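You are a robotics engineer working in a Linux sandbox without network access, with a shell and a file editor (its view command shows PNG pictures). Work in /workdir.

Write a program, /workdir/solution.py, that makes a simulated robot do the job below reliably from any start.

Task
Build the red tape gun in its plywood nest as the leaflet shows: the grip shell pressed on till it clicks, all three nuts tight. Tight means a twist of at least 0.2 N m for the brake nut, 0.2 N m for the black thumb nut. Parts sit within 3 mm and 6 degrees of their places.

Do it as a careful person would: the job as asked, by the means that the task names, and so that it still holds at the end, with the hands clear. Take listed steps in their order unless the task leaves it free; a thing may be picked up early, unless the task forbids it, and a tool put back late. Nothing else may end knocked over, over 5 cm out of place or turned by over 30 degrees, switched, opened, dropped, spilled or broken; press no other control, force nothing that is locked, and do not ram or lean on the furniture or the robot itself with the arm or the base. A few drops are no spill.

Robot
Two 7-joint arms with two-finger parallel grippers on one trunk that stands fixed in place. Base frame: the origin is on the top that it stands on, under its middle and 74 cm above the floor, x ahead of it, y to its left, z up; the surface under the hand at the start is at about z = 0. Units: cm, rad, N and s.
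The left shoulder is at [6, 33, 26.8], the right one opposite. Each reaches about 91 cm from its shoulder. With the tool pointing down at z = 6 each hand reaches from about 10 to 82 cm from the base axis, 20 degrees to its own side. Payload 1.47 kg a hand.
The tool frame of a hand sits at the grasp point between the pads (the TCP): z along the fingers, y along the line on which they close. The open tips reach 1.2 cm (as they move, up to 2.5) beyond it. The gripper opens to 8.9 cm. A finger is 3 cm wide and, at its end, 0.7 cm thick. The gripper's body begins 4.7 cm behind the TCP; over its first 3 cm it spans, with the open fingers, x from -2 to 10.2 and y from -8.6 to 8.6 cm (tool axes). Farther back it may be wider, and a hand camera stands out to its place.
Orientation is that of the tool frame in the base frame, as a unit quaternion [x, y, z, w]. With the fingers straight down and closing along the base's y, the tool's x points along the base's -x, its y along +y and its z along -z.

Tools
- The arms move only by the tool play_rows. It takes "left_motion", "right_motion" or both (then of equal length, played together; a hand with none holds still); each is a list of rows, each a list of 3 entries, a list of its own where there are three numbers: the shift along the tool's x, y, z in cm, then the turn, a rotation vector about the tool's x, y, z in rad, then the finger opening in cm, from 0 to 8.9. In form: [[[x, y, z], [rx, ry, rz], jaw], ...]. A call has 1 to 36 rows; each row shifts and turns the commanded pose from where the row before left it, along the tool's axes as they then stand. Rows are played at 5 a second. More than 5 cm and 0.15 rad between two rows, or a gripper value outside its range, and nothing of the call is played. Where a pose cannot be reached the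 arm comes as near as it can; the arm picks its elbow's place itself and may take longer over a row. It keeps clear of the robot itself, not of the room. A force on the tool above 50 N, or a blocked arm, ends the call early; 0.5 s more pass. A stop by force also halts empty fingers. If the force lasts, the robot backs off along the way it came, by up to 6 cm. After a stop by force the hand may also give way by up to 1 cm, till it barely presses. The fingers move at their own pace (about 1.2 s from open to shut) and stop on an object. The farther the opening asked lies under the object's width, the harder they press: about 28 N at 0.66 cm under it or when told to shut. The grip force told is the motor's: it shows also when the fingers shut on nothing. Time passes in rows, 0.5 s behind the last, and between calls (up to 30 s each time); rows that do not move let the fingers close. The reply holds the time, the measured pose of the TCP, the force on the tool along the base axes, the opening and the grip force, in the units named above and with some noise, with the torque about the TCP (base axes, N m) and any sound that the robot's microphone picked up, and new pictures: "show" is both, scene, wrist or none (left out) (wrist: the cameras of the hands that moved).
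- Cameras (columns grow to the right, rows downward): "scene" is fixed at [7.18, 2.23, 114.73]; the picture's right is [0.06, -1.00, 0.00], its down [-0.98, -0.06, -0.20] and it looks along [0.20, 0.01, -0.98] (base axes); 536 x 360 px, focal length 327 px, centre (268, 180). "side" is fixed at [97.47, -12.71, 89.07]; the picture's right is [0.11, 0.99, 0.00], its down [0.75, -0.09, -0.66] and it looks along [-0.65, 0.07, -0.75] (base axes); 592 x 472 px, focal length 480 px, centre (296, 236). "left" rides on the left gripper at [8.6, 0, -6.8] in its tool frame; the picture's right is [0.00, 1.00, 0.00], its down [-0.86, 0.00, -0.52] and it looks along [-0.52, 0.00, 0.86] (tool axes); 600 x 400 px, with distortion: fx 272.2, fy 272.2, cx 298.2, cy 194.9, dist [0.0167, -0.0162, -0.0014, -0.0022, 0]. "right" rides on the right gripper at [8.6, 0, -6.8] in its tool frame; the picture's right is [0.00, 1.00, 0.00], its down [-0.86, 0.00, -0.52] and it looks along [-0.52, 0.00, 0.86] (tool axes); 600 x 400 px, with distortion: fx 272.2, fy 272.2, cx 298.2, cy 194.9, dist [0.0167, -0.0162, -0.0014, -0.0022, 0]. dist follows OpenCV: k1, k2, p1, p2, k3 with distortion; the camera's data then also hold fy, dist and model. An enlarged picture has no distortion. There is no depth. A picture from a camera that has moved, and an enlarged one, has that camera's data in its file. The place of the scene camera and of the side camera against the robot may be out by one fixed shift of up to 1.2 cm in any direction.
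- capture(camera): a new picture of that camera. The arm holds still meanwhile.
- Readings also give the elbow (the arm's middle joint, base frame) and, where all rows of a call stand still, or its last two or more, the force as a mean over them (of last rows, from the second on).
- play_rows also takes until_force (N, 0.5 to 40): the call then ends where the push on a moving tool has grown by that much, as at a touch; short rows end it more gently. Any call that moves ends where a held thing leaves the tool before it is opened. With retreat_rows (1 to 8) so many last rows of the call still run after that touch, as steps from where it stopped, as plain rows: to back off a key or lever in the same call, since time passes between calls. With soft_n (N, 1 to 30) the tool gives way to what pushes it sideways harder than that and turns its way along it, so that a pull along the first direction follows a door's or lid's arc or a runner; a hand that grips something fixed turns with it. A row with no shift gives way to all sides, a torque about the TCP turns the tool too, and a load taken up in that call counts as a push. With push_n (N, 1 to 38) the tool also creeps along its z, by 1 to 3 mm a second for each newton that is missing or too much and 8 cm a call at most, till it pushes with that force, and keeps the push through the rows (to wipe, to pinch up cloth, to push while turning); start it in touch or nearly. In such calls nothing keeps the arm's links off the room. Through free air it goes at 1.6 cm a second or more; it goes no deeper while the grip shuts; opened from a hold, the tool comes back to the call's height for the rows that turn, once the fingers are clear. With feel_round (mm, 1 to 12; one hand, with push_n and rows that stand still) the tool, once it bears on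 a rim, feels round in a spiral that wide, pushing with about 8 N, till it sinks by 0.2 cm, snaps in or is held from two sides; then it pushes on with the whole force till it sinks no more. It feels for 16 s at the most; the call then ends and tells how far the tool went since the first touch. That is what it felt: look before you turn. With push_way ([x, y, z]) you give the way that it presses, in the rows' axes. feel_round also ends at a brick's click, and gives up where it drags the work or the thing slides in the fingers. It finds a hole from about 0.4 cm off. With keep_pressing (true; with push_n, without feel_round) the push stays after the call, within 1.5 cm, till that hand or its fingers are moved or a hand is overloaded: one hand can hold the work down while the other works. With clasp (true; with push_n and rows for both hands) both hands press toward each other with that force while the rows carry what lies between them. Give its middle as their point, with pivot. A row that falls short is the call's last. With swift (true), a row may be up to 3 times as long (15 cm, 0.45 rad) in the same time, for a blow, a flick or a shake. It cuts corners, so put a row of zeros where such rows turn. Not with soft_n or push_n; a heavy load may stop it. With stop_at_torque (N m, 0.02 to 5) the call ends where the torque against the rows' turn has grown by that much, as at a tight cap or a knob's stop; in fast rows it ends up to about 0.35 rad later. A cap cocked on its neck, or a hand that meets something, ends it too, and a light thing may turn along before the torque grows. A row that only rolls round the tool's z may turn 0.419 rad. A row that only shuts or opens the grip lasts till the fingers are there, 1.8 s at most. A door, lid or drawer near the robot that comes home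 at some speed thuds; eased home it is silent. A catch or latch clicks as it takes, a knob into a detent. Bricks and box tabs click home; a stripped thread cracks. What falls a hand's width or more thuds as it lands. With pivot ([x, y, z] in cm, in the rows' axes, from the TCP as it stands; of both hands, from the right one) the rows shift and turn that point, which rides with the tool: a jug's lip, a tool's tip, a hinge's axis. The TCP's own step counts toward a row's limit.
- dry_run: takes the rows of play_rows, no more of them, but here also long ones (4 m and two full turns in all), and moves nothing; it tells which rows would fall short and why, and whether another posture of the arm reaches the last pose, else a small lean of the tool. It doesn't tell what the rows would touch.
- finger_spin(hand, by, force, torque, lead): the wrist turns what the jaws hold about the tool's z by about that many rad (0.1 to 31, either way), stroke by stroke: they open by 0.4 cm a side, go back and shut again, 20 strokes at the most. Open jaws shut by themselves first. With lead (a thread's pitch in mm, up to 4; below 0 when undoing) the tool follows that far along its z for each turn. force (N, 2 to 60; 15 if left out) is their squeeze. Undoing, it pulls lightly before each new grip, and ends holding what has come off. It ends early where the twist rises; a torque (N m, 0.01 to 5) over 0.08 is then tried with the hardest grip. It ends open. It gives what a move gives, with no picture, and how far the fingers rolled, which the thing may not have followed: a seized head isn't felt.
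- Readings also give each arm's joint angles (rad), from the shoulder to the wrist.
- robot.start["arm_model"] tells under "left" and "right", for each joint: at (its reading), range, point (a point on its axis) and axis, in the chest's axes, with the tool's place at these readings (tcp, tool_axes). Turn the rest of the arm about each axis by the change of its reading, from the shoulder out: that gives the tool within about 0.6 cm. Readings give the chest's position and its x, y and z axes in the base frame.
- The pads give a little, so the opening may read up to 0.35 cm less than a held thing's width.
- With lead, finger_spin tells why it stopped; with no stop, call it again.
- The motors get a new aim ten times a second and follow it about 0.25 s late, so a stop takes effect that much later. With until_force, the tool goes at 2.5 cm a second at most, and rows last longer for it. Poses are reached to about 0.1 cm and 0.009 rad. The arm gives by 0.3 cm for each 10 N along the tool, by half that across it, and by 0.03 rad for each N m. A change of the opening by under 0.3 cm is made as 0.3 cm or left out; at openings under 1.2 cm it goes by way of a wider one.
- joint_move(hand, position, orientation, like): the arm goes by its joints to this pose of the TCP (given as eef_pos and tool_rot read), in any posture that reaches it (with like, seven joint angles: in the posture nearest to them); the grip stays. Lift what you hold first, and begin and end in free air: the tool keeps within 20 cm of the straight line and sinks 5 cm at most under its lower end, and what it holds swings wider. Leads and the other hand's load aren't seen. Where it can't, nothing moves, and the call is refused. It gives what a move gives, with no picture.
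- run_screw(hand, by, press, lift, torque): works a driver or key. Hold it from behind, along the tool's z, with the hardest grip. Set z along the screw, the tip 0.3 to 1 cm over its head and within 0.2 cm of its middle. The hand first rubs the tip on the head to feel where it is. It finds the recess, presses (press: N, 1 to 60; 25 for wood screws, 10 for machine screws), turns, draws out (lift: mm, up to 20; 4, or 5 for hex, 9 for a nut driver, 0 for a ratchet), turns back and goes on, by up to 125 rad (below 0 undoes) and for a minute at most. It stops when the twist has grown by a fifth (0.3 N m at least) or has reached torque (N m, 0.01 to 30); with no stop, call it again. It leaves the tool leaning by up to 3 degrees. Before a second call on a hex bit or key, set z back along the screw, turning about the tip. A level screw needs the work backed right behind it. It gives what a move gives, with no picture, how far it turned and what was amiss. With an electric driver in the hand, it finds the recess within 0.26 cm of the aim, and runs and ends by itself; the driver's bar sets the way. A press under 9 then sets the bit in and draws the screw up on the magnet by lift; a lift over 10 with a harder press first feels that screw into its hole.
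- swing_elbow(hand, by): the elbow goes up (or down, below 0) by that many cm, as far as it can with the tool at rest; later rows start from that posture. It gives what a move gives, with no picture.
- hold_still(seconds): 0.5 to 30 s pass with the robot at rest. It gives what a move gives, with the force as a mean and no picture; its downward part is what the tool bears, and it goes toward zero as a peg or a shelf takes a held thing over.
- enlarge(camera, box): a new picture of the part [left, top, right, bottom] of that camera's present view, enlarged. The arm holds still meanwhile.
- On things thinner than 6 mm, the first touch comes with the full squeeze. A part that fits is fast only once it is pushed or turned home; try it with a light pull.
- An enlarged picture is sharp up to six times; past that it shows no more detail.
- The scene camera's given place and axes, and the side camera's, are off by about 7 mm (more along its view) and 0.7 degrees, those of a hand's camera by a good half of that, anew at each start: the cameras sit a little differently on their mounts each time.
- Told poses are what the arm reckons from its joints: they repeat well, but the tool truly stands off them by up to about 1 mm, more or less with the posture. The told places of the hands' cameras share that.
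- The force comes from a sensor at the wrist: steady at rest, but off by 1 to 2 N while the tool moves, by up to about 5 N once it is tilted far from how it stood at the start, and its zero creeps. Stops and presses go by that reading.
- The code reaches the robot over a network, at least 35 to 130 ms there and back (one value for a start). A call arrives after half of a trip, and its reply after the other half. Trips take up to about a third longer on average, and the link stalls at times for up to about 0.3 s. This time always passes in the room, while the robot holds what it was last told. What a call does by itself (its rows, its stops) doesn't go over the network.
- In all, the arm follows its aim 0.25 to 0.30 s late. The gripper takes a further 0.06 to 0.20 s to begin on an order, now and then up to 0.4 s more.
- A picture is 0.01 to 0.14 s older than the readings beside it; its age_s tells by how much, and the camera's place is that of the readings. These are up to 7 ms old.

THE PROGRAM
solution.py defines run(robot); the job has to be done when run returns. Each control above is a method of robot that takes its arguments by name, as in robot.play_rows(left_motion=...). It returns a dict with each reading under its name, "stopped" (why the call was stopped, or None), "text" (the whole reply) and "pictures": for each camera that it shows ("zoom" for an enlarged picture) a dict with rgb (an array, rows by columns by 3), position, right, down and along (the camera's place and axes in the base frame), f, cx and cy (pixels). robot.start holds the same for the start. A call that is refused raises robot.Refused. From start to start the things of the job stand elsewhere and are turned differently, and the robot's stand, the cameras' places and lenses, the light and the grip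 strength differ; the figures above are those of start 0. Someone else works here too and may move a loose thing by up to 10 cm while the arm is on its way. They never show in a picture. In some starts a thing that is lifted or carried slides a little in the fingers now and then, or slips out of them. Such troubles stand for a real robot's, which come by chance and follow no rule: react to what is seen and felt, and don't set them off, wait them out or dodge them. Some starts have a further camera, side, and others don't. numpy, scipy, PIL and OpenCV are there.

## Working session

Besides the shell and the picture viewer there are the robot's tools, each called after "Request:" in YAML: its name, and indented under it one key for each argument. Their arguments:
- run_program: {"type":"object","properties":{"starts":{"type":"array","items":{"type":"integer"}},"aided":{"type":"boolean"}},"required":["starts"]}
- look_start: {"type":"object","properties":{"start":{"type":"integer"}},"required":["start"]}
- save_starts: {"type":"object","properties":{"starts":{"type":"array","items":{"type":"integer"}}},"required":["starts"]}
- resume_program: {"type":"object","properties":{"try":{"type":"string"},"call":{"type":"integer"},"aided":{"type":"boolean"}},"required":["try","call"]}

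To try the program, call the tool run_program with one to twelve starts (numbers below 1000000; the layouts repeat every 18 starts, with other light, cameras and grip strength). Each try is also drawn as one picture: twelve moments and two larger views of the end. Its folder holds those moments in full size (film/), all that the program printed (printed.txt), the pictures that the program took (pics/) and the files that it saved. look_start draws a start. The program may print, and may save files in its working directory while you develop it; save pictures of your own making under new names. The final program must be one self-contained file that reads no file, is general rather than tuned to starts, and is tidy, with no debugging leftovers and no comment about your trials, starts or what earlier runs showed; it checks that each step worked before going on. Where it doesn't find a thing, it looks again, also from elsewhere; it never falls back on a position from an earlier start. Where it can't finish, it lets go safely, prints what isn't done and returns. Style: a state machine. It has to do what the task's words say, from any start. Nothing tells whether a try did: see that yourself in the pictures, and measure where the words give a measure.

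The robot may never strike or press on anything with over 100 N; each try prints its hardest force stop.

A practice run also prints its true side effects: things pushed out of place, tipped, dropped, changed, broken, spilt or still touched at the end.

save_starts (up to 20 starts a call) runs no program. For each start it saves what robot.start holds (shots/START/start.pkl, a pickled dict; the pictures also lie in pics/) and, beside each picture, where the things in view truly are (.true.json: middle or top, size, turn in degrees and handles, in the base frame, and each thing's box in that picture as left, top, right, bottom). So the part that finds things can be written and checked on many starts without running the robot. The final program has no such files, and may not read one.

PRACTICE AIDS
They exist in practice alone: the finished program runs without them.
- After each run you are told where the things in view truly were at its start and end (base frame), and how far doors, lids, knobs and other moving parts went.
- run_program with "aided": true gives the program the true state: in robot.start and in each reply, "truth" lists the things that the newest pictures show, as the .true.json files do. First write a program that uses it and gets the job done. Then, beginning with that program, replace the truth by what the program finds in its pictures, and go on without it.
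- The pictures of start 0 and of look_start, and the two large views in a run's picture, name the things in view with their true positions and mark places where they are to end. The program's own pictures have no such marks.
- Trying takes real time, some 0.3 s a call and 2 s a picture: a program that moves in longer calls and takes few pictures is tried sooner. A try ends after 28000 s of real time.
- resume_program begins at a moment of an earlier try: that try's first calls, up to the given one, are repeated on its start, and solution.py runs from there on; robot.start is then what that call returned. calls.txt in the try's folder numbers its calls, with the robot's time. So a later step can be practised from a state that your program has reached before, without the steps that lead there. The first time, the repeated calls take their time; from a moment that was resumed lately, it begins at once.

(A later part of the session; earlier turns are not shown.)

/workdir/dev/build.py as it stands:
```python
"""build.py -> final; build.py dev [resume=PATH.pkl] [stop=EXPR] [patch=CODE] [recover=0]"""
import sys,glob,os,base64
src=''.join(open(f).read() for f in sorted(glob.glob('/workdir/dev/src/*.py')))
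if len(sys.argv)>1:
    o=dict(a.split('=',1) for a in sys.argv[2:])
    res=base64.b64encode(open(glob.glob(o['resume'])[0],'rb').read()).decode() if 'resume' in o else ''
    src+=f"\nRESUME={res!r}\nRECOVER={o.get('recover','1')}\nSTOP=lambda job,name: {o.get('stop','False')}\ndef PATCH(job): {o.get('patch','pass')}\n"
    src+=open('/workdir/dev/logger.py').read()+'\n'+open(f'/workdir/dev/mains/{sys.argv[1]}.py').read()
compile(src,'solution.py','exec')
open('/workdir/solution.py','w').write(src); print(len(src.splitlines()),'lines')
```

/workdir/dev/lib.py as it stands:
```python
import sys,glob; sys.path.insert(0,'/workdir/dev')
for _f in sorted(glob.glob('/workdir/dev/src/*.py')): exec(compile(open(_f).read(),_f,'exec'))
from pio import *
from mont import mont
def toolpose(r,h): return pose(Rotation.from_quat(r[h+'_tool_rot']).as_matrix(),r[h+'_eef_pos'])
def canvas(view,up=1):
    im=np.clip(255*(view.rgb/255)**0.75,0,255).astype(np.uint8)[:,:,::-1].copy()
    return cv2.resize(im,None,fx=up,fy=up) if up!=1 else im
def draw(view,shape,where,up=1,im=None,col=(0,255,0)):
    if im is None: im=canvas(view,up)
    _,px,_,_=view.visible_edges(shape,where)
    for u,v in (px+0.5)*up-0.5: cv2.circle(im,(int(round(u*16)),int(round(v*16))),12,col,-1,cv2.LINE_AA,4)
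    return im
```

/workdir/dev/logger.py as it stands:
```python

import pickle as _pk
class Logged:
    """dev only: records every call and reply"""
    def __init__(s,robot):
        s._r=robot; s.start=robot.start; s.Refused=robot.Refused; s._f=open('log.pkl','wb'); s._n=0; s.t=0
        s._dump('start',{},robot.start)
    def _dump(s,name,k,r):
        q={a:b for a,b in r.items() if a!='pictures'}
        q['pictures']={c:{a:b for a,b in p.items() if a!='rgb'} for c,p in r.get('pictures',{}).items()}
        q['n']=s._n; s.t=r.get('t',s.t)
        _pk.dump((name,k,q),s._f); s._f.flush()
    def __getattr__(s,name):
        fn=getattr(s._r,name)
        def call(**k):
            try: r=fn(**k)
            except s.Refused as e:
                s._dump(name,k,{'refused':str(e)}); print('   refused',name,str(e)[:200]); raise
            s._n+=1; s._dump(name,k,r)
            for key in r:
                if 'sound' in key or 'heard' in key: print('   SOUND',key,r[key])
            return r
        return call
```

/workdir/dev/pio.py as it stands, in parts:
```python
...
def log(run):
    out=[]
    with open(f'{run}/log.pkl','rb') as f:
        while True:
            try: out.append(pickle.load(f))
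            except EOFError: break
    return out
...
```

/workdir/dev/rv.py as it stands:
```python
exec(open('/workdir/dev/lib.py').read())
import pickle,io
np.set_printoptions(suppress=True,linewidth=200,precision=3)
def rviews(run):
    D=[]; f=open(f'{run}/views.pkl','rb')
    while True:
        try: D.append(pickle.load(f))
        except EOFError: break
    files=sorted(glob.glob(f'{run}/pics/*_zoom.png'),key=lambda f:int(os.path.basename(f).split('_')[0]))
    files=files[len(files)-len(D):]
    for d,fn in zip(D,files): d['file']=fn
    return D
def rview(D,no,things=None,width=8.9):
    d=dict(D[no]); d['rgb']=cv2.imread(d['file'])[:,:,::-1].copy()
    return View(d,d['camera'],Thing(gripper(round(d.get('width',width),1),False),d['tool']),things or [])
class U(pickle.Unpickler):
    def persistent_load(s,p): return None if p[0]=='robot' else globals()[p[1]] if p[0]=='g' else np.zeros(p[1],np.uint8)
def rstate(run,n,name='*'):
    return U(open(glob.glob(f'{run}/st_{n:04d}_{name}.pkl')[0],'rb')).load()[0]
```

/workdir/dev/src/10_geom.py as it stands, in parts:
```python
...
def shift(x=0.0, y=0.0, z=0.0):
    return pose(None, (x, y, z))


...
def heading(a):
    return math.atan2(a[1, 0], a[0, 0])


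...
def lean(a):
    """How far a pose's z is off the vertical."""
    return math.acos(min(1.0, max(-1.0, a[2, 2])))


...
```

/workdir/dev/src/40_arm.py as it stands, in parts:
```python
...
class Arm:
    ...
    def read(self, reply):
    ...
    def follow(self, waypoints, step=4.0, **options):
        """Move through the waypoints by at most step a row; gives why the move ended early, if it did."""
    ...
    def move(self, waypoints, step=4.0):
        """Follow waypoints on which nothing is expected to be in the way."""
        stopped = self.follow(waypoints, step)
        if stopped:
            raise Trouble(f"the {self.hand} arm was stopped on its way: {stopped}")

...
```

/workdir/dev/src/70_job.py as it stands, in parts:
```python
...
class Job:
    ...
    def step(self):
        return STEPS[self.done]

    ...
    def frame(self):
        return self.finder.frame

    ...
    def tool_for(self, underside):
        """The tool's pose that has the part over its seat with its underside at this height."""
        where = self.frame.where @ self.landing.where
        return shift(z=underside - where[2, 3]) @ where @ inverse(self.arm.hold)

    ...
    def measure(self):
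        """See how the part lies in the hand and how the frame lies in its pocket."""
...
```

```bash
cd /workdir && tail -n 90 runs/016_start4/out.txt | cut -c1-190
```

```text
[429 t=732.9 cpu=132] grasp spacer sleeve
[433 t=740.8 cpu=132] carry spacer sleeve
[435 t=745.3 cpu=132] align spacer sleeve
   fit spacer sleeve v106 s=0.51 d=[0.04 0.02 0.07] r=[-0.007 -0.008 -0.   ]
   fit spacer sleeve v106 s=0.63 d=[-0.07  0.02  0.19] r=[-0.007  0.004  0.   ]
   fit frame v106 s=0.70 d=[ 0.06 -0.06 -0.01] r=[ 0.001 -0.    -0.007]
   fit spacer sleeve v108 s=0.64 d=[ 0. -0. -0.] r=[-0.  0.  0.]
   fit spacer sleeve v108 s=0.64 d=[ 0. -0. -0.] r=[-0.  0.  0.]
   fit frame v108 s=0.65 d=[ 0.07 -0.07 -0.03] r=[-0.001 -0.001 -0.007]
[442 t=750.4 cpu=132] engage spacer sleeve
   mv l to z=13.02 err=[0.   0.03 0.01] rot=[-0.    -0.001  0.002] F=[ 0.1 -0.1 -0.1] w=1.2 
[443 t=752.8 cpu=132] lower spacer sleeve
   mv l to z=7.02 err=[ 0.01  0.09 -0.06] rot=[-0.     0.001  0.002] F=[ 0.2 -0.2  0.4] w=1.2 
[444 t=758.0 cpu=132] let_go spacer sleeve
[446 t=761.6 cpu=132] inspect spacer sleeve
   fit spacer sleeve v110 s=0.78 d=[ 0.05  0.12 -0.  ] r=[0. 0. 0.]
[452 t=768.0 cpu=133] choose_part side plate
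[452 t=768.0 cpu=133] approach side plate
[456 t=779.2 cpu=133] locate side plate
   fit side plate v112 s=0.66 d=[ 0.01  0.04 -0.04] r=[ 0.002  0.001 -0.002]
   fit side plate v113 s=0.66 d=[ 0.02 -0.02 -0.02] r=[-0.002 -0.     0.001]
[459 t=781.0 cpu=133] grasp side plate
[463 t=787.9 cpu=133] carry side plate
[465 t=792.1 cpu=133] align side plate
   fit side plate v114 s=0.28 d=[-0.1   0.02  0.03] r=[0.006 0.012 0.025]
   fit side plate v114 s=0.54 d=[-0.26  0.01  0.31] r=[ 0.033 -0.019 -0.002]
   fit frame v114 s=0.64 d=[ 0.03 -0.03 -0.  ] r=[-0.001  0.    -0.003]
   fit side plate v116 s=0.52 d=[-0.01  0.   -0.  ] r=[ 0.006  0.001 -0.   ]
   fit side plate v116 s=0.53 d=[-0.01  0.01 -0.01] r=[0.01  0.002 0.   ]
   fit frame v116 s=0.67 d=[ 0.05 -0.01 -0.02] r=[ 0.001 -0.    -0.004]
[472 t=797.2 cpu=133] engage side plate
   mv r to z=9.34 err=[-0.03  0.04  0.04] rot=[0.001 0.002 0.001] F=[-0.4  0.  -0.7] w=5.49 
[473 t=799.6 cpu=133] lower side plate
   mv r to z=8.54 err=[-0.04  0.03  0.  ] rot=[0.003 0.003 0.001] F=[-0.4 -0.2 -0.8] w=5.49 
[474 t=801.2 cpu=133] let_go side plate
[476 t=804.6 cpu=133] inspect side plate
   fit side plate v118 s=0.63 d=[ 0.06  0.04 -0.03] r=[0.001 0.007 0.   ]
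[482 t=810.8 cpu=133] choose_part black thumb nut
[482 t=810.8 cpu=133] approach black thumb nut
[499 t=822.7 cpu=134] locate black thumb nut
   fit black thumb nut v120 s=0.68 d=[-0.01  0.01  0.02] r=[-0.001  0.    -0.011]
   fit black thumb nut v121 s=0.67 d=[0.04 0.02 0.  ] r=[-0.001  0.     0.005]
[502 t=824.9 cpu=135] grasp black thumb nut
[506 t=832.6 cpu=135] carry black thumb nut
[508 t=837.9 cpu=135] align black thumb nut
   fit black thumb nut v122 s=0.55 d=[-0.1  -0.04 -0.02] r=[-0.001 -0.008 -0.002]
   fit black thumb nut v122 s=0.55 d=[-0.09 -0.04 -0.02] r=[-0.004 -0.009 -0.001]
   fit frame v122 s=0.54 d=[ 0.07  0.05 -0.02] r=[-0.001 -0.002 -0.006]
   fit black thumb nut v124 s=0.57 d=[-0.09 -0.04 -0.02] r=[-0.    -0.009 -0.004]
   fit black thumb nut v124 s=0.57 d=[-0.09 -0.05 -0.03] r=[ 0.001 -0.011 -0.007]
   fit frame v124 s=0.48 d=[ 0.06  0.02 -0.01] r=[-0.001 -0.001 -0.006]
[515 t=843.4 cpu=135] engage black thumb nut
   mv r to z=9.99 err=[-0.06  0.    0.54] rot=[-0.002 -0.003 -0.001] F=[-0.2  0.   0.7] w=2.64 TOUCH
TROUBLE the black thumb nut did not go on
   mv r to z=13.53 err=[ 0.12 -0.01  0.04] rot=[0.006 0.006 0.002] F=[-0.5  0.  -0.1] w=2.64 
[517 t=846.6 cpu=135] carry black thumb nut
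[519 t=849.0 cpu=135] align black thumb nut
   fit black thumb nut v126 s=0.39 d=[-0.14 -0.04 -0.05] r=[-0.003 -0.009  0.014]
   fit black thumb nut v126 s=0.54 d=[-0.03 -0.04 -0.14] r=[-0.01   0.001  0.084]
   fit frame v126 s=0.50 d=[ 0.07  0.03 -0.02] r=[-0.    -0.001 -0.007]
   fit black thumb nut v128 s=0.56 d=[-0. -0.  0.] r=[ 0.002 -0.004  0.012]
   fit black thumb nut v128 s=0.57 d=[-0.05 -0.    0.03] r=[ 0.004 -0.021  0.044]
   fit frame v128 s=0.47 d=[ 0.03  0.03 -0.01] r=[-0.001 -0.001 -0.006]
[526 t=854.1 cpu=136] engage black thumb nut
   mv r to z=9.87 err=[0.03 0.05 0.61] rot=[-0.005 -0.001 -0.001] F=[-0.4 -0.4  0.7] w=2.6 TOUCH
TROUBLE the black thumb nut did not go on
   mv r to z=13.48 err=[-0.02  0.02  0.03] rot=[ 0.001 -0.002 -0.   ] F=[-0.4 -0.2  0.1] w=2.6 
[528 t=857.3 cpu=136] carry black thumb nut
[530 t=859.8 cpu=136] align black thumb nut
   fit black thumb nut v130 s=0.56 d=[ 0.01 -0.   -0.01] r=[ 0.002 -0.001  0.01 ]
   fit black thumb nut v130 s=0.57 d=[ 0.02 -0.   -0.02] r=[ 0.006 -0.004  0.015]
   fit frame v130 s=0.57 d=[ 0.02  0.03 -0.02] r=[-0.001 -0.001 -0.005]
   fit black thumb nut v132 s=0.55 d=[-0.01 -0.    0.  ] r=[ 0.002 -0.006  0.015]
   fit black thumb nut v132 s=0.57 d=[-0.05 -0.    0.02] r=[ 0.002 -0.023  0.046]
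   fit frame v132 s=0.48 d=[ 0.04  0.02 -0.02] r=[-0.    -0.001 -0.006]
[537 t=865.0 cpu=136] engage black thumb nut
   mv r to z=9.87 err=[0.   0.04 0.6 ] rot=[-0.003 -0.003  0.005] F=[-0.3 -0.5  0.4] w=2.6 TOUCH
TROUBLE the black thumb nut did not go on
   mv r to z=13.47 err=[ 0.   -0.04  0.05] rot=[0. 0. 0.] F=[-0.1  0.1  0. ] w=2.6 
[539 t=868.3 cpu=136] carry black thumb nut
[541 t=870.7 cpu=136] align black thumb nut
   fit black thumb nut v134 s=0.56 d=[ 0.   -0.   -0.01] r=[ 0.002 -0.002  0.01 ]
   fit black thumb nut v134 s=0.56 d=[ 0.01 -0.   -0.01] r=[ 0.006 -0.004  0.018]
   fit frame v134 s=0.53 d=[ 0.06  0.02 -0.03] r=[-0.001 -0.002 -0.006]
   fit black thumb nut v136 s=0.56 d=[-0.01 -0.    0.  ] r=[ 0.001 -0.004  0.013]
   fit black thumb nut v136 s=0.57 d=[-0.05 -0.    0.03] r=[ 0.004 -0.017  0.036]
   fit frame v136 s=0.51 d=[ 0.05  0.04 -0.02] r=[-0.001 -0.001 -0.006]
[548 t=875.9 cpu=137] engage black thumb nut
   mv r to z=9.87 err=[0.02 0.02 0.57] rot=[-0.002  0.002  0.003] F=[-0.3  0.3  0.2] w=2.6 TOUCH
TROUBLE the black thumb nut did not go on
```

```bash
cd /workdir && tail -n 40 runs/016_start1/out.txt | cut -c1-190; echo; tail -n 30 runs/016_start3/out.txt | cut -c1-190
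```

```text
   fit black thumb nut v109 s=0.50 d=[-0.06 -0.05  0.  ] r=[-0.006  0.005  0.137]
   fit black thumb nut v109 s=0.50 d=[-0.06 -0.05  0.  ] r=[-0.007  0.005 -0.032]
   fit black thumb nut v109 s=0.49 d=[-0.06 -0.05  0.01] r=[-0.007  0.004 -0.214]
[426 t=994.2 cpu=151] choose_part black thumb nut
[426 t=994.2 cpu=151] approach black thumb nut
[430 t=1009.0 cpu=151] locate black thumb nut
   fit black thumb nut v111 s=0.51 d=[-0.01  0.07  0.01] r=[-0.    -0.001 -0.009]
   fit black thumb nut v112 s=0.61 d=[-0.01 -0.06 -0.  ] r=[0.    0.    0.001]
[433 t=1011.0 cpu=152] grasp black thumb nut
TROUBLE the black thumb nut is not between the fingers
[438 t=1020.2 cpu=152] seek black thumb nut
   confirm black thumb nut [ 47.7 -21.2  -0. ] 0.65
   search black thumb nut [ 47.8 -21.3   0.6] 0.0 2
[453 t=1049.0 cpu=154] approach black thumb nut
[455 t=1056.4 cpu=154] locate black thumb nut
   fit black thumb nut v118 s=0.49 d=[ 0.02 -0.01  0.02] r=[ 0.    -0.001  0.   ]
[456 t=1056.4 cpu=154] approach black thumb nut
[460 t=1071.4 cpu=155] locate black thumb nut
   fit black thumb nut v119 s=0.47 d=[0.05 0.06 0.01] r=[ 0.001 -0.001 -0.002]
   fit black thumb nut v120 s=0.52 d=[-0.07 -0.02 -0.01] r=[-0.     0.    -0.005]
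[463 t=1073.6 cpu=156] grasp black thumb nut
TROUBLE the black thumb nut is not between the fingers
[468 t=1083.3 cpu=156] seek black thumb nut
   confirm black thumb nut [ 47.8 -21.4  -0. ] 0.7
   search black thumb nut [ 47.9 -21.4   0.7] 0.0 2
[485 t=1123.2 cpu=158] approach black thumb nut
[487 t=1130.0 cpu=158] locate black thumb nut
   fit black thumb nut v126 s=0.52 d=[-0.02 -0.03  0.01] r=[-0.    -0.001 -0.003]
   fit black thumb nut v127 s=0.60 d=[ 0.03 -0.01 -0.01] r=[ 0.     0.001 -0.   ]
[490 t=1132.2 cpu=159] grasp black thumb nut
TROUBLE the black thumb nut is not between the fingers
[495 t=1142.2 cpu=159] seek black thumb nut
   confirm black thumb nut [ 47.9 -21.5  -0. ] 0.68
   search black thumb nut [ 47.9 -21.5   0.7] 0.0 2
[510 t=1173.3 cpu=161] approach black thumb nut
[512 t=1180.2 cpu=161] locate black thumb nut
   fit black thumb nut v133 s=0.52 d=[-0.02 -0.03  0.01] r=[-0.    -0.    -0.001]
   fit black thumb nut v134 s=0.61 d=[ 0.03 -0.01 -0.  ] r=[ 0.     0.001 -0.002]
[515 t=1182.4 cpu=162] grasp black thumb nut
TROUBLE the black thumb nut is not between the fingers

   fit spacer sleeve v92 s=0.52 d=[-0.02  0.01  0.02] r=[ 0.003  0.003 -0.   ]
   fit frame v92 s=0.50 d=[-0.02 -0.05 -0.01] r=[-0.001 -0.    -0.002]
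[336 t=639.5 cpu=141] engage spacer sleeve
   mv r to z=12.90 err=[0.06 0.02 0.04] rot=[0.003 0.001 0.005] F=[-0.3 -0.2  0.2] w=1.25 
[337 t=642.0 cpu=141] lower spacer sleeve
   mv r to z=6.90 err=[ 0.01 -0.01 -0.01] rot=[0.004 0.003 0.005] F=[-0.1  0.   1.4] w=1.25 
[338 t=647.1 cpu=142] let_go spacer sleeve
[340 t=650.5 cpu=142] inspect spacer sleeve
   fit spacer sleeve v94 s=0.63 d=[-0.06  0.03 -0.03] r=[ 0.002  0.004 -0.   ]
[346 t=656.8 cpu=142] choose_part spacer sleeve
[346 t=656.8 cpu=142] approach spacer sleeve
TROUBLE no hand can take the spacer sleeve
[348 t=660.6 cpu=142] seek spacer sleeve
   confirm spacer sleeve [53.8  7.9  0.7] 0.83
   search spacer sleeve [51.1  7.9  0.6] 1.57 7
[365 t=705.9 cpu=149] approach spacer sleeve
TROUBLE no hand can take the spacer sleeve
[367 t=710.4 cpu=149] seek spacer sleeve
   confirm spacer sleeve [53.7  7.9  0.7] 0.7
   search spacer sleeve [51.1  7.9  0.7] 1.56 7
[382 t=751.2 cpu=156] approach spacer sleeve
[384 t=756.3 cpu=157] locate spacer sleeve
   fit spacer sleeve v106 s=0.75 d=[-0.11 -0.1  -0.12] r=[-0.001  0.023 -0.015]
[385 t=756.3 cpu=157] approach spacer sleeve
TROUBLE no hand can take the spacer sleeve
[387 t=759.9 cpu=157] seek spacer sleeve
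   confirm spacer sleeve [53.7  7.8  0.6] 0.8
   search spacer sleeve [51.1  7.8  0.6] 1.56 7
[402 t=799.4 cpu=164] approach spacer sleeve
TROUBLE no hand can take the spacer sleeve
```

```bash
cd /workdir && cat > /tmp/a.py <<'EOF'
exec(open('/workdir/dev/rv.py').read())
L=log('runs/016_start1')
for name,k,r in L:
    if 'n' in r and r['n'] in (434,435,436,437,465,466,467):
        print(r['n'],name,r['text'][:900].replace('\n',' | '))
        print()
EOF
python /tmp/a.py; ls runs/016_start1/fit_11*; cat dev/pio.py dev/mont.py
```

```text
434 play_rows t: 1012.9 | left_eef_pos: [21.85, 74.05, 36.11] | left_tool_rot: [0.98, -0.199, 0.002, 0.0] | left_force: [0.4, -1.7, 0.6] | left_torque: [0.26, 0.04, 0.0] | left_gripper_width: 3.28 | left_grip_force: 0.0 | left_joint angles: [-0.382, -0.178, -0.74, 1.798, -0.117, 1.477, -1.503] | left_elbow: [3.4, 35.8, 56.31] | right_eef_pos: [47.65, -21.46, 4.29] | right_tool_rot: [0.127, 0.992, -0.002, 0.001] | right_force: [-0.2, -0.2, -0.7] | right_torque: [0.03, -0.04, 0.02] | right_gripper_width: 3.8 | right_grip_force: 0.1 | right_joint angles: [0.784, 0.243, -0.497, 2.384, 0.211, 0.552, -2.768] | right_elbow: [15.9, -26.59, 54.1] | right joints allow a turn about the tool's z of: [6.283, -0.349] | chest position: [-0.0, 0.0, 26.81] | chest axes: [[1.0, 0.0, 0.0], [0.0, 1.0, 0.0], [0.0, 0.0, 1.0]]

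435 play_rows t: 1014.4 | left_eef_pos: [21.85, 74.05, 36.11] | left_tool_rot: [0.98, -0.199, 0.002, 0.0] | left_force: [0.5, -1.8, 0.7] | left_torque: [0.27, 0.06, 0.0] | left_gripper_width: 3.28 | left_grip_force: 0.1 | left_joint angles: [-0.382, -0.178, -0.74, 1.798, -0.117, 1.477, -1.503] | left_elbow: [3.4, 35.8, 56.31] | right_eef_pos: [47.66, -21.5, 3.76] | right_tool_rot: [0.127, 0.992, 0.002, 0.001] | right_force: [-0.3, -0.5, -0.4] | right_torque: [0.07, -0.05, 0.02] | right_gripper_width: 3.8 | right_grip_force: 0.1 | right_joint angles: [0.768, 0.257, -0.482, 2.386, 0.239, 0.536, -2.793] | right_elbow: [16.3, -26.49, 54.01] | right joints allow a turn about the tool's z of: [6.283, -0.349] | chest position: [-0.0, 0.0, 26.81] | chest axes: [[1.0, 0.0, 0.0], [0.0, 1.0, 0.0], [0.0, 0.0, 1.0]]

436 play_rows t: 1016.2 | left_eef_pos: [21.85, 74.05, 36.11] | left_tool_rot: [0.98, -0.199, 0.002, 0.0] | left_force: [0.6, -1.8, 0.6] | left_mean force: [0.43, -1.72, 0.71] | left_torque: [0.27, 0.07, 0.0] | left_gripper_width: 3.28 | left_grip_force: 0.0 | left_joint angles: [-0.382, -0.178, -0.74, 1.798, -0.117, 1.477, -1.503] | left_elbow: [3.4, 35.8, 56.31] | right_eef_pos: [47.68, -21.5, 3.84] | right_tool_rot: [0.127, 0.992, 0.002, 0.001] | right_force: [-0.4, -0.4, 1.7] | right_mean force: [-0.64, -0.67, 1.43] | right_torque: [0.05, -0.06, 0.02] | right_gripper_width: 0.0 | right_grip_force: 22.0 | right_joint angles: [0.77, 0.255, -0.483, 2.386, 0.237, 0.538, -2.793] | right_elbow: [16.21, -26.51, 53.99] | right joints allow a turn about the tool's z of: [6.283, -0.349] | chest position: [-0.0, 0.0, 26.81] | chest axes: [[1.0, 0.0, 0.0], [0.0, 1.0, 0.0], [0.0, 0.0, 1.0]]

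437 play_rows t: 1018.1 | left_eef_pos: [21.85, 74.05, 36.11] | left_tool_rot: [0.98, -0.199, 0.002, 0.0] | left_force: [0.4, -1.9, 0.8] | left_mean force: [0.45, -1.74, 0.73] | left_torque: [0.28, 0.05, 0.0] | left_gripper_width: 3.28 | left_grip_force: 0.1 | left_joint angles: [-0.382, -0.178, -0.74, 1.798, -0.117, 1.477, -1.503] | left_elbow: [3.4, 35.8, 56.31] | right_eef_pos: [47.66, -21.49, 3.76] | right_tool_rot: [0.127, 0.992, 0.002, 0.0] | right_force: [-0.7, 0.6, 0.9] | right_mean force: [-0.59, 0.15, 1.86] | right_torque: [0.01, -0.06, 0.0] | right_gripper_width: 3.8 | right_grip_force: 0.1 | right_joint angles: [0.768, 0.258, -0.482, 2.386, 0.239, 0.538, -2.793] | right_elbow: [16.3, -26.38, 53.99] | right joints allow a turn about the tool's z of: [6.283, -0.349] | chest position: [-0.0, 0.0, 26.81] | chest axes: [[1.0, 0.0, 0.0], [0.0, 1.0, 0.0], [0.0, 0.0, 1.0]]

465 play_rows t: 1077.0 | left_eef_pos: [47.8, -21.2, 3.83] | left_tool_rot: [-0.251, 0.968, -0.001, 0.001] | left_force: [0.5, -2.3, 1.3] | left_torque: [0.3, 0.05, 0.0] | left_gripper_width: 3.76 | left_grip_force: 0.2 | left_joint angles: [0.756, 0.998, 0.272, 1.105, -0.264, 1.068, -1.599] | left_elbow: [24.99, 13.19, 38.4] | right_eef_pos: [21.86, -73.93, 35.95] | right_tool_rot: [0.98, 0.198, 0.0, -0.001] | right_force: [-0.5, -0.4, -0.4] | right_torque: [0.07, -0.09, 0.02] | right_gripper_width: 3.8 | right_grip_force: 0.1 | right_joint angles: [-0.122, -0.237, -0.944, 1.798, -0.192, 1.487, -1.436] | right_elbow: [1.6, -36.7, 56.0] | left joints allow a turn about the tool's z of: [1.571, -5.061] | chest position: [-0.0, 0.0, 26.81] | chest axes: [[1.0, 0.0, 0.0], [0.0, 1.0, 0.0], [0.0, 0.0, 1.0]]

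466 play_rows t: 1078.9 | left_eef_pos: [47.82, -21.24, 3.93] | left_tool_rot: [-0.251, 0.968, -0.001, 0.001] | left_force: [-0.7, -0.1, 5.1] | left_mean force: [-0.3, -0.7, 4.29] | left_torque: [0.2, 0.04, -0.02] | left_gripper_width: 0.0 | left_grip_force: 22.4 | left_joint angles: [0.756, 0.998, 0.274, 1.105, -0.262, 1.07, -1.6] | left_elbow: [24.99, 13.19, 38.4] | right_eef_pos: [21.86, -73.93, 35.95] | right_tool_rot: [0.98, 0.198, 0.0, -0.001] | right_force: [-0.4, -0.4, -0.4] | right_mean force: [-0.38, -0.5, -0.49] | right_torque: [0.07, -0.08, 0.03] | right_gripper_width: 3.8 | right_grip_force: 0.1 | right_joint angles: [-0.122, -0.237, -0.944, 1.799, -0.192, 1.487, -1.436] | right_elbow: [1.6, -36.7, 56.0] | left joints allow a turn about the tool's z of: [1.571, -5.061] | chest position: [-0.0, 0.0, 26.81] | chest axes: [[1.0, 0.0, 0.0001], [0.0, 1.0, 0.0], [-0.0001, 0.0, 1.0]]

467 play_rows t: 1081.2 | left_eef_pos: [47.81, -21.24, 3.93] | left_tool_rot: [-0.251, 0.968, -0.001, 0.001] | left_force: [0.3, -1.8, 0.7] | left_mean force: [0.41, -1.77, 1.25] | left_torque: [0.27, 0.03, -0.01] | left_gripper_width: 3.8 | left_grip_force: 0.1 | left_joint angles: [0.756, 0.998, 0.274, 1.105, -0.264, 1.07, -1.599] | left_elbow: [24.91, 13.2, 38.37] | right_eef_pos: [21.86, -73.93, 35.95] | right_tool_rot: [0.98, 0.198, 0.0, -0.001] | right_force: [-0.4, -0.5, -0.6] | right_mean force: [-0.37, -0.53, -0.51] | right_torque: [0.08, -0.07, 0.02] | right_gripper_width: 3.8 | right_grip_force: 0.1 | right_joint angles: [-0.122, -0.237, -0.944, 1.799, -0.192, 1.487, -1.436] | right_elbow: [1.6, -36.7, 56.0] | left joints allow a turn about the tool's z of: [1.571, -5.061] | chest position: [-0.0, 0.0, 26.81] | chest axes: [[1.0, 0.0, 0.0], [0.0, 1.0, 0.0], [0.0, 0.0, 1.0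]]

runs/016_start1/fit_111.jpg
runs/016_start1/fit_112.jpg
runs/016_start1/fit_118.jpg
runs/016_start1/fit_119.jpg
import json,cv2,numpy as np
def load(path):
    d=json.load(open(path+'.json')); d['rgb']=cv2.imread(path+'.png')[:,:,::-1].copy()
    for k in('position','right','down','along'): d[k]=np.array(d[k],float)
    return d
def rect(p,z,x0,x1,y0,y1,s):
    # rows: x descending, cols: y descending
    xs=np.arange(x1,x0,-1/s); ys=np.arange(y1,y0,-1/s)
    X=np.stack(np.broadcast_arrays(xs[:,None],ys[None,:],z),-1)-p['position']
    a=X@p['along']; u=p['cx']+p['f']*(X@p['right'])/a; v=p['cy']+p['f']*(X@p['down'])/a
    return cv2.remap(p['rgb'],u.astype(np.float32),v.astype(np.float32),cv2.INTER_CUBIC)
import pickle,glob,os
def log(run):
    out=[]
    with open(f'{run}/log.pkl','rb') as f:
        while True:
            try: out.append(pickle.load(f))
            except EOFError: break
    return out
def zooms(run):
    """(picture, last readings, hand) of each enlarge call"""
    files=sorted(glob.glob(f'{run}/pics/*_zoom.png'),key=lambda f:int(os.path.basename(f).split('_')[0])); out=[]; last=None; i=0
    for name,k,r in log(run):
        if 'left_eef_pos' in r: last=r
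        if name=='enlarge' and 'refused' not in r:
            p=dict(r['pictures']['zoom']); p['file']=files[i]; p['rgb']=cv2.imread(files[i])[:,:,::-1].copy(); i+=1
            out.append((p,last,k['camera']))
    return out
import sys,cv2,numpy as np
def mont(files,cols,out,gain=1.0,scale=1.0,label=True):
    ims=[]
    for f in files:
        im=cv2.imread(f) if isinstance(f,str) else f
        im=cv2.resize(im,(int(600*scale),int(400*scale)),interpolation=cv2.INTER_AREA)
        if gain!=1: im=(255*(im/255.)**(1/gain)).astype(np.uint8)
        if label and isinstance(f,str): cv2.putText(im,f.split('/')[-1][:-4],(3,14),0,0.5,(0,255,255),1)
        ims.append(im)
    while len(ims)%cols: ims.append(ims[0]*0)
    cv2.imwrite(out,np.vstack([np.hstack(ims[i:i+cols]) for i in range(0,len(ims),cols)]))
if __name__=='__main__':
    mont(sys.argv[5:],int(sys.argv[2]),sys.argv[1],float(sys.argv[3]),float(sys.argv[4]))
```

```bash
cd /workdir && grep -n "spin\|engage.*nut\|lower.*nut\|TOUCH" runs/016_start*/out.txt | cut -c1-210 | head -70
```

```text
runs/016_start1/out.txt:48:   mv r to z=5.56 err=[0.   0.01 0.2 ] rot=[ 0.008  0.    -0.   ] F=[ 0.1 -0.3  1. ] w=3.4 TOUCH
runs/016_start1/out.txt:51:   mv r to z=6.84 err=[0.02 0.04 0.16] rot=[-0.001 -0.001  0.   ] F=[-0.7 -0.7  0.9] w=0.0 TOUCH
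runs/016_start1/out.txt:140:   mv r to z=6.96 err=[0.04 0.04 5.39] rot=[0.004 0.004 0.001] F=[-0.5 -0.7  0.4] w=1.21 TOUCH
runs/016_start1/out.txt:202:[409 t=812.2 cpu=150] engage black thumb nut
runs/016_start1/out.txt:204:[410 t=814.6 cpu=150] lower black thumb nut
runs/016_start1/out.txt:207:   spin 18.675 None [-0.13 -0.08  0.35]
runs/016_start1/out.txt:208:   spin 15.708 None [-0.1   0.01  0.12]
runs/016_start1/out.txt:209:   spin 3.595 the twist at the wrist rose to the torque asked for [-0.12 -0.03  0.32]
runs/016_start3/out.txt:54:   mv r to z=5.68 err=[0.03 0.02 0.29] rot=[ 0.002  0.001 -0.003] F=[ 0.  -0.6  1.9] w=3.41 TOUCH
runs/016_start3/out.txt:56:   mv r to z=5.53 err=[0.05 0.02 0.38] rot=[ 0.012  0.002 -0.003] F=[ 0.  -1.   3.1] w=3.41 TOUCH
runs/016_start3/out.txt:59:   mv r to z=6.83 err=[-0.05  0.04  0.25] rot=[-0.006 -0.003 -0.003] F=[-0.4 -0.4  1.6] w=0.0 TOUCH
runs/016_start4/out.txt:43:   mv r to z=5.67 err=[0.03 0.05 0.1 ] rot=[-0.003 -0.001  0.001] F=[-0.3 -0.5  1.5] w=3.41 TOUCH
runs/016_start4/out.txt:213:[515 t=843.4 cpu=135] engage black thumb nut
runs/016_start4/out.txt:214:   mv r to z=9.99 err=[-0.06  0.    0.54] rot=[-0.002 -0.003 -0.001] F=[-0.2  0.   0.7] w=2.64 TOUCH
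runs/016_start4/out.txt:225:[526 t=854.1 cpu=136] engage black thumb nut
runs/016_start4/out.txt:226:   mv r to z=9.87 err=[0.03 0.05 0.61] rot=[-0.005 -0.001 -0.001] F=[-0.4 -0.4  0.7] w=2.6 TOUCH
runs/016_start4/out.txt:237:[537 t=865.0 cpu=136] engage black thumb nut
runs/016_start4/out.txt:238:   mv r to z=9.87 err=[0.   0.04 0.6 ] rot=[-0.003 -0.003  0.005] F=[-0.3 -0.5  0.4] w=2.6 TOUCH
runs/016_start4/out.txt:249:[548 t=875.9 cpu=137] engage black thumb nut
runs/016_start4/out.txt:250:   mv r to z=9.87 err=[0.02 0.02 0.57] rot=[-0.002  0.002  0.003] F=[-0.3  0.3  0.2] w=2.6 TOUCH
runs/016_start5/out.txt:43:   mv r to z=5.72 err=[0.01 0.02 0.1 ] rot=[-0.005  0.001  0.004] F=[-0.3 -0.5  0.8] w=3.4 TOUCH
runs/016_start5/out.txt:48:   mv r to z=6.83 err=[-0.01 -0.02  0.2 ] rot=[-0.001 -0.001  0.   ] F=[-0.5 -0.5  1. ] w=0.0 TOUCH
runs/016_start5/out.txt:136:   mv r to z=6.94 err=[-0.05  0.04  5.47] rot=[ 0.005 -0.001 -0.007] F=[-0.1 -0.4  0.8] w=1.28 TOUCH
runs/016_start5/out.txt:180:   mv r to z=8.45 err=[0.06 0.03 0.18] rot=[ 0.002 -0.001 -0.002] F=[-0.2 -0.1  0.7] w=5.48 TOUCH
runs/016_start5/out.txt:198:[435 t=812.7 cpu=148] engage black thumb nut
runs/016_start5/out.txt:199:   mv r to z=10.03 err=[-0.05 -0.    0.1 ] rot=[-0.002  0.003  0.001] F=[-0.6 -0.4  0.7] w=2.64 TOUCH
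runs/016_start5/out.txt:200:[436 t=815.1 cpu=148] lower black thumb nut
runs/016_start5/out.txt:203:   spin 18.675 None [-0.01 -0.03  0.23]
runs/016_start5/out.txt:204:   spin 15.882 None [-0.02 -0.12  0.17]
runs/016_start5/out.txt:205:   spin 3.176 the twist at the wrist rose to the torque asked for [-0.06 -0.04  0.33]
runs/016_start5/out.txt:225:[470 t=1020.2 cpu=150] engage black thumb nut
runs/016_start5/out.txt:226:   mv r to z=10.00 err=[-0.05  0.02  0.12] rot=[-0.     0.001  0.003] F=[-0.2 -0.4  0.9] w=2.64 TOUCH
runs/016_start5/out.txt:227:[471 t=1022.6 cpu=150] lower black thumb nut
runs/016_start5/out.txt:230:   spin 18.85 None [-0.11  0.03  0.28]
runs/016_start5/out.txt:231:   spin 15.708 None [-0.21 -0.02  0.23]
runs/016_start5/out.txt:232:   spin 3.176 the twist at the wrist rose to the torque asked for [-0.03  0.03  0.19]
runs/016_start5/out.txt:318:   mv r to z=8.30 err=[0.07 0.04 0.97] rot=[ 0.003 -0.001  0.003] F=[-0.6  0.1  0.3] w=1.44 TOUCH
runs/016_start5/out.txt:359:[652 t=1454.1 cpu=162] engage brake nut
runs/016_start5/out.txt:360:   mv r to z=11.09 err=[ 0.05 -0.    0.71] rot=[ 0.002 -0.004  0.002] F=[-0.4 -0.1  0.9] w=2.56 TOUCH
runs/016_start5/out.txt:371:[663 t=1466.3 cpu=162] engage brake nut
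runs/016_start5/out.txt:372:   mv r to z=11.09 err=[0.01 0.   0.61] rot=[-0.003  0.005 -0.001] F=[-0.5  0.2  0.4] w=2.56 TOUCH
runs/016_start5/out.txt:383:[674 t=1477.1 cpu=163] engage brake nut
runs/016_start5/out.txt:384:   mv r to z=11.07 err=[-0.   -0.    0.62] rot=[0.001 0.    0.   ] F=[-0.3  0.   0. ] w=2.56 TOUCH
runs/016_start5/out.txt:395:[685 t=1488.1 cpu=163] engage brake nut
runs/016_start5/out.txt:396:   mv r to z=11.08 err=[0.02 0.02 0.62] rot=[ 0.002 -0.004 -0.001] F=[0.  0.2 0. ] w=2.56 TOUCH
```

```bash
cd /workdir && python dev/mont.py /tmp/m.jpg 3 1 0.9 runs/016_start1/fit_111.jpg runs/016_start1/fit_112.jpg runs/016_start1/fit_119.jpg runs/016_start3/fit_106.jpg runs/016_start4/fit_124.jpg runs/016_start4/fit_128.jpg; ls runs/016_start3 runs/016_start3/film | head -60
```

```text
runs/016_start3:
calls.txt
film
film.png
fit_051.jpg
fit_052.jpg
fit_056.jpg
fit_057.jpg
fit_058.jpg
fit_060.jpg
fit_062.jpg
fit_064.jpg
fit_065.jpg
fit_066.jpg
fit_068.jpg
fit_070.jpg
fit_072.jpg
fit_073.jpg
fit_074.jpg
fit_076.jpg
fit_078.jpg
fit_080.jpg
fit_081.jpg
fit_082.jpg
fit_084.jpg
fit_086.jpg
fit_088.jpg
fit_089.jpg
fit_090.jpg
fit_092.jpg
fit_094.jpg
fit_106.jpg
log.pkl
out.txt
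pics
printed.txt
solution.py
st_0000_start.pkl
st_0002_find_frame.pkl
st_0008_calibrate.pkl
st_0045_take_stock.pkl
st_0184_approach.pkl
st_0184_choose_part.pkl
st_0188_locate.pkl
st_0191_seek.pkl
st_0200_approach.pkl
st_0202_locate.pkl
st_0205_grasp.pkl
st_0209_carry.pkl
st_0211_align.pkl
st_0218_engage.pkl
st_0219_lower.pkl
st_0220_let_go.pkl
st_0222_press.pkl
st_0228_inspect.pkl
st_0234_approach.pkl
st_0234_choose_part.pkl
st_0236_locate.pkl
st_0239_grasp.pkl
st_0243_carry.pkl
```

View /tmp/m.jpg

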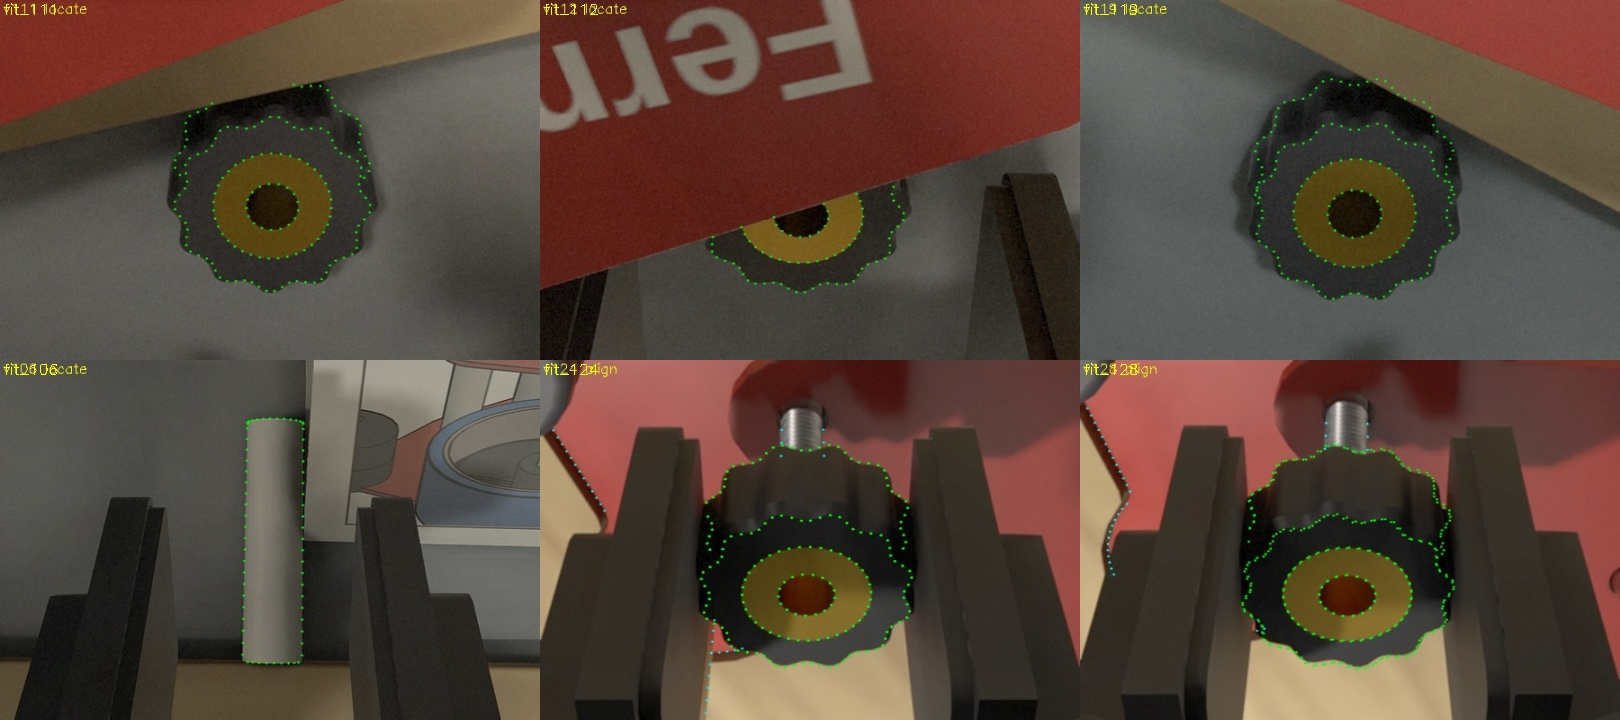

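```bash
cd /workdir && ls shots shots/1 shots/1/pics runs/016_start3/film; python - <<'EOF'
import cv2,numpy as np,glob
ims=[]
for s in (1,3):
    f=glob.glob(f'shots/{s}/pics/*scene.png')[0]
    im=cv2.imread(f); ims.append(cv2.resize(im[60:300,100:440],None,fx=2.6,fy=2.6,interpolation=cv2.INTER_CUBIC))
cv2.imwrite('/tmp/m.jpg',np.hstack(ims))
EOF
```

```text
runs/016_start3/film:
00_0s.png
01_27s.png
02_71s.png
03_100s.png
04_129s.png
05_168s.png
06_229s.png
07_298s.png
08_394s.png
09_493s.png
10_647s.png
11_800s.png

shots:
0
1
10
11
12
13
14
15
16
17
2
3
4
5
6
7
8
9

shots/1:
pics
start.pkl

shots/1/pics:
000_left.json
000_left.png
000_left.true.json
000_right.json
000_right.png
000_right.true.json
000_scene.json
000_scene.png
000_scene.true.json
000_side.json
000_side.png
000_side.true.json
```

View /tmp/m.jpg

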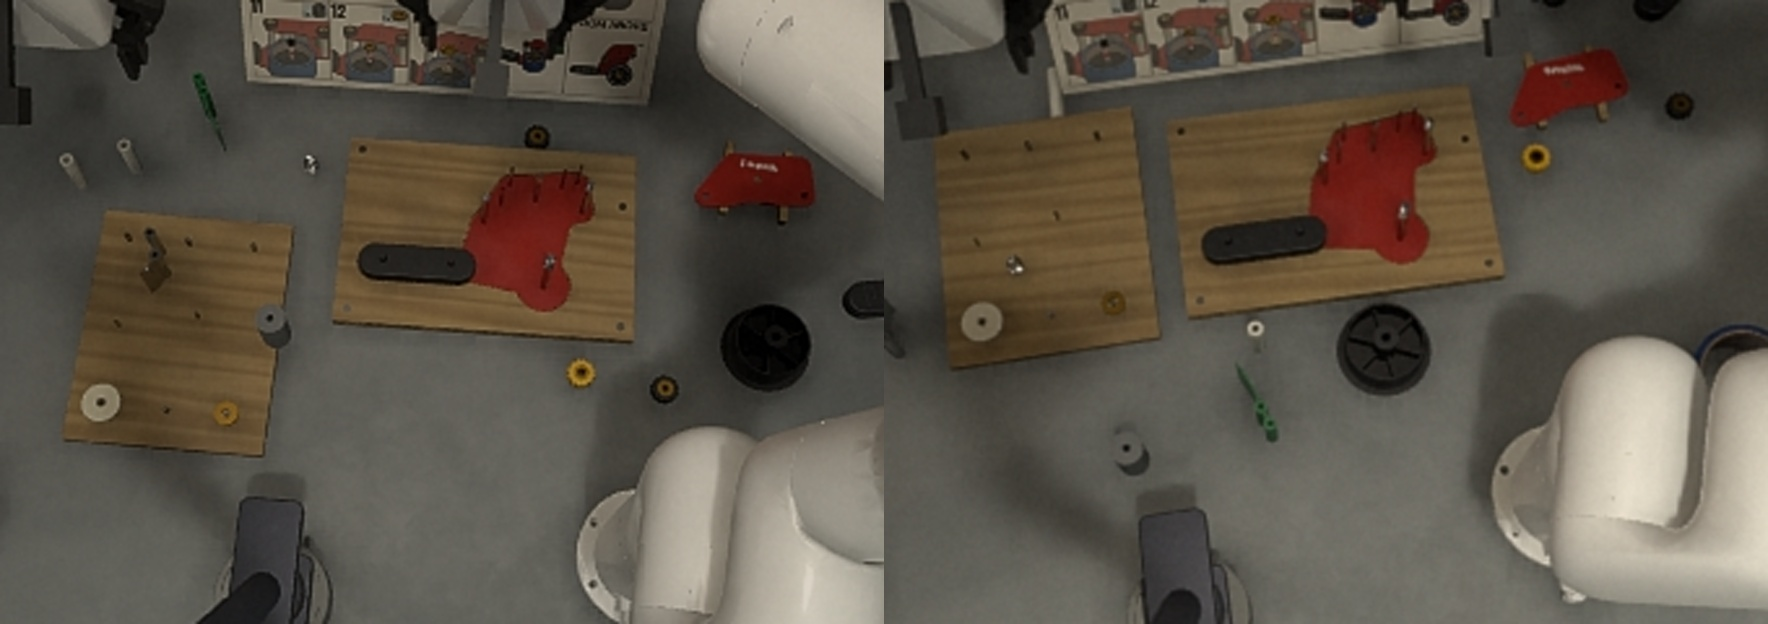

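```bash
cd /workdir && python - <<'EOF'
s=open('dev/build.py').read()
s=s.replace("""    src+=open('/workdir/dev/logger.py')""","""    if 'extra' in o: src+=open(o['extra']).read()
    src+=open('/workdir/dev/logger.py')""")
open('dev/build.py','w').write(s)
EOF
mkdir -p dev/exp; cat > dev/exp/hop.py <<'EOF'

def exp(job):
    arm=job.arm; e=job.step.entry
    arm.read(job.robot.hold_still(seconds=0.5))
    centre=(job.frame.where@job.step.seat)[:3,3]
    print('tool heading',heading(arm.tool),'hold',arm.hold[:3,3],lean(job.part.where))
    for dx,dy in [(0,0),(.08,0),(-.08,0),(0,.08),(0,-.08),(.08,.08),(-.08,.08),(-.08,-.08),(.08,-.08),(.16,0),(-.16,0),(0,.16),(0,-.16),(.25,0),(-.25,0),(0,0)]:
        arm.move([shift(dx,dy)@job.tool_for(e+0.25)])
        r=arm.follow([shift(dx,dy)@job.tool_for(e-0.45)],step=0.08,until_force=2.5)
        print('HOP',(dx,dy),'at',(job.part.where[:2,3]-centre[:2]).round(3),'z',round(job.part.where[2,3]-e,2),arm.force,bool(r))
        arm.move([shift(z=0.6)@arm.tool])
    job.measure()
EOF
python dev/build.py dev resume='runs/016_start4/st_0515_engage.pkl' patch='exp(job)' stop=True extra=dev/exp/hop.py
```

```text
1780 lines
```

Request:
resume_program:
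  try: "016_start4"
  call: 515
  aided: true

```text
start 4: the program ran to its end; ended at 914 s after 52 calls; force stops 0; side effects: tg nut1 is still touched; picture: runs/017_start4/film.png
truly, at the start (base frame, cm): brake pad middle [27.5, 38.0, 2.0], turned -90.0 degrees; tape hub middle [18.2, 11.4, 2.0], turned 42.0 degrees; blue tape roll middle [21.0, -10.1, 2.4], turned -86.0 degrees; brake spring middle [18.9, 23.3, 0.6], turned 153.0 degrees; brass washer middle [27.5, 26.2, 2.0], turned -90.0 degrees; tape guide middle [16.7, 45.1, 2.5], turned 69.0 degrees; tape wiper middle [33.3, 30.8, 3.5], turned -19.0 degrees; rubber roller middle [30.3, 19.4, 2.5], turned -25.0 degrees; spacer sleeve middle [41.5, 32.2, 3.6], turned -13.0 degrees; spacer sleeve middle [49.6, 19.9, 2.6], turned 53.0 degrees; side plate middle [43.9, -24.5, 1.4], turned -92.0 degrees; brake nut middle [36.5, -15.2, 0.8], turned -145.0 degrees; black thumb nut middle [57.1, -25.0, 0.8], turned -102.0 degrees; black thumb nut middle [25.0, -30.3, 0.8], turned -75.0 degrees; grip shell middle [36.6, -38.4, 0.9], turned 70.0 degrees; tape gun leaflet middle [62.0, 3.4, 13.3], turned -90.0 degrees
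truly, at the end (base frame, cm): brake pad middle [27.5, 38.0, 2.0], turned -90.0 degrees; tape hub middle [18.2, 11.4, 2.0], turned 42.0 degrees; blue tape roll middle [21.0, -10.1, 2.4], turned -86.0 degrees; brake spring middle [18.9, 23.3, 0.6], turned 153.0 degrees; brass washer middle [27.5, 26.2, 2.0], turned -90.0 degrees; tape guide middle [41.2, 0.6, 3.7], turned -91.0 degrees; tape wiper middle [43.1, -6.8, 3.9], turned -90.0 degrees; rubber roller middle [40.7, -1.6, 3.7], turned -42.0 degrees; spacer sleeve middle [37.9, 3.5, 3.8], turned -44.0 degrees; spacer sleeve middle [39.7, -6.3, 3.8], turned 112.0 degrees; side plate middle [40.4, -1.4, 6.6], turned -90.0 degrees; brake nut middle [36.5, -15.2, 0.8], turned -145.0 degrees; black thumb nut middle [57.1, -25.0, 0.8], turned -102.0 degrees; black thumb nut middle [38.0, 3.5, 9.2], turned -71.0 degrees; grip shell middle [32.8, 9.8, 3.6], turned 90.0 degrees; tape gun frame middle [36.5, 4.1, 5.0], turned -90.0 degrees
 last: engage 567
```

```bash
cd /workdir; grep -v "^   mv" runs/017_start4/out.txt | cut -c1-170
```

```text
tool heading 1.0355852172508149 hold [-0.082 -0.044  2.794] 0.004987415190691421
HOP (0, 0) at [0.009 0.011] z -0.14 [-0.4 -0.1  0.6] True
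HOP (0.08, 0) at [ 0.042 -0.005] z -0.11 [-0.4  0.1  0.3] True
HOP (-0.08, 0) at [0.001 0.008] z -0.12 [-0.8 -0.4  0.7] True
HOP (0, 0.08) at [-0.043  0.158] z -0.07 [-0.6  0.   0.7] True
HOP (0, -0.08) at [ 0.011 -0.121] z -0.14 [-0.6  0.5  0.8] True
HOP (0.08, 0.08) at [0.117 0.038] z -0.1 [-0.4  0.1  0.7] True
HOP (-0.08, 0.08) at [-0.096  0.174] z -0.09 [-0.5  0.   0.4] True
HOP (-0.08, -0.08) at [-0.083 -0.132] z -0.42 [-0.3  0.5  0. ] False
HOP (0.08, -0.08) at [ 0.097 -0.122] z -0.18 [-0.4  0.1  0.4] True
HOP (0.16, 0) at [0.217 0.018] z -0.16 [-0.5 -0.1  0.9] True
HOP (-0.16, 0) at [-0.138 -0.036] z -0.3 [-0.2  0.2 -0.4] True
HOP (0, 0.16) at [-0.008  0.195] z -0.17 [-0.4  0.   0.5] True
HOP (0, -0.16) at [-0.029 -0.121] z -0.23 [-0.7  0.3  0.5] True
HOP (0.25, 0) at [0.282 0.005] z -0.19 [-0.4  0.   0.4] True
HOP (-0.25, 0) at [-0.239 -0.011] z -0.17 [-0.2  0.3  0.4] True
HOP (0, 0) at [ 0.022 -0.036] z -0.2 [-0.3 -0.1 -0.1] True
   fit black thumb nut v0 s=0.32 d=[-0.18 -0.04 -0.04] r=[-0.004 -0.022  0.01 ]
   fit black thumb nut v0 s=0.39 d=[ 0.09 -0.04 -0.27] r=[-0.004  0.01   0.038]
   fit frame v0 s=0.53 d=[ 0.01  0.04 -0.02] r=[ 0.001 -0.001 -0.004]
[567 t=913.4 cpu=1] engage black thumb nut
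```

```bash
cd /workdir && cat > dev/exp/hop.py <<'EOF'

def exp(job):
    arm=job.arm; e=job.step.entry
    arm.read(job.robot.hold_still(seconds=0.5))
    centre=(job.frame.where@job.step.seat)[:3,3]
    for dx,dy,fr,pn in [(0,0,3,5),(0.05,0.05,3,5),(-.25,0.05,3,5),(0,0,2,3),(0.1,0.1,4,8)]:
        arm.move([shift(dx,dy)@job.tool_for(e+0.25)])
        r=arm.follow([shift(dx,dy)@job.tool_for(e-0.45)],step=0.08,until_force=2.5)
        print('HOP',(dx,dy),'at',(job.part.where[:2,3]-centre[:2]).round(3),'z',round(job.part.where[2,3]-e,2),arm.force,bool(r))
        r=arm.read(job.robot.play_rows(right_motion=[[[0,0,0],[0,0,0],0.0]]*2,push_n=pn,feel_round=fr,show='none'))
        print({k:v for k,v in r.items() if not k.startswith(('left','right','chest','text','pictures'))})
        print('FEEL','at',(job.part.where[:2,3]-centre[:2]).round(3),'z',round(job.part.where[2,3]-e,2),arm.force)
        arm.follow([shift(z=e+0.7-job.part.where[2,3])@arm.tool],step=0.2)
        job.measure()
EOF
python dev/build.py dev resume='runs/016_start4/st_0515_engage.pkl' patch='exp(job)' stop=True extra=dev/exp/hop.py
```

```text
1782 lines
```

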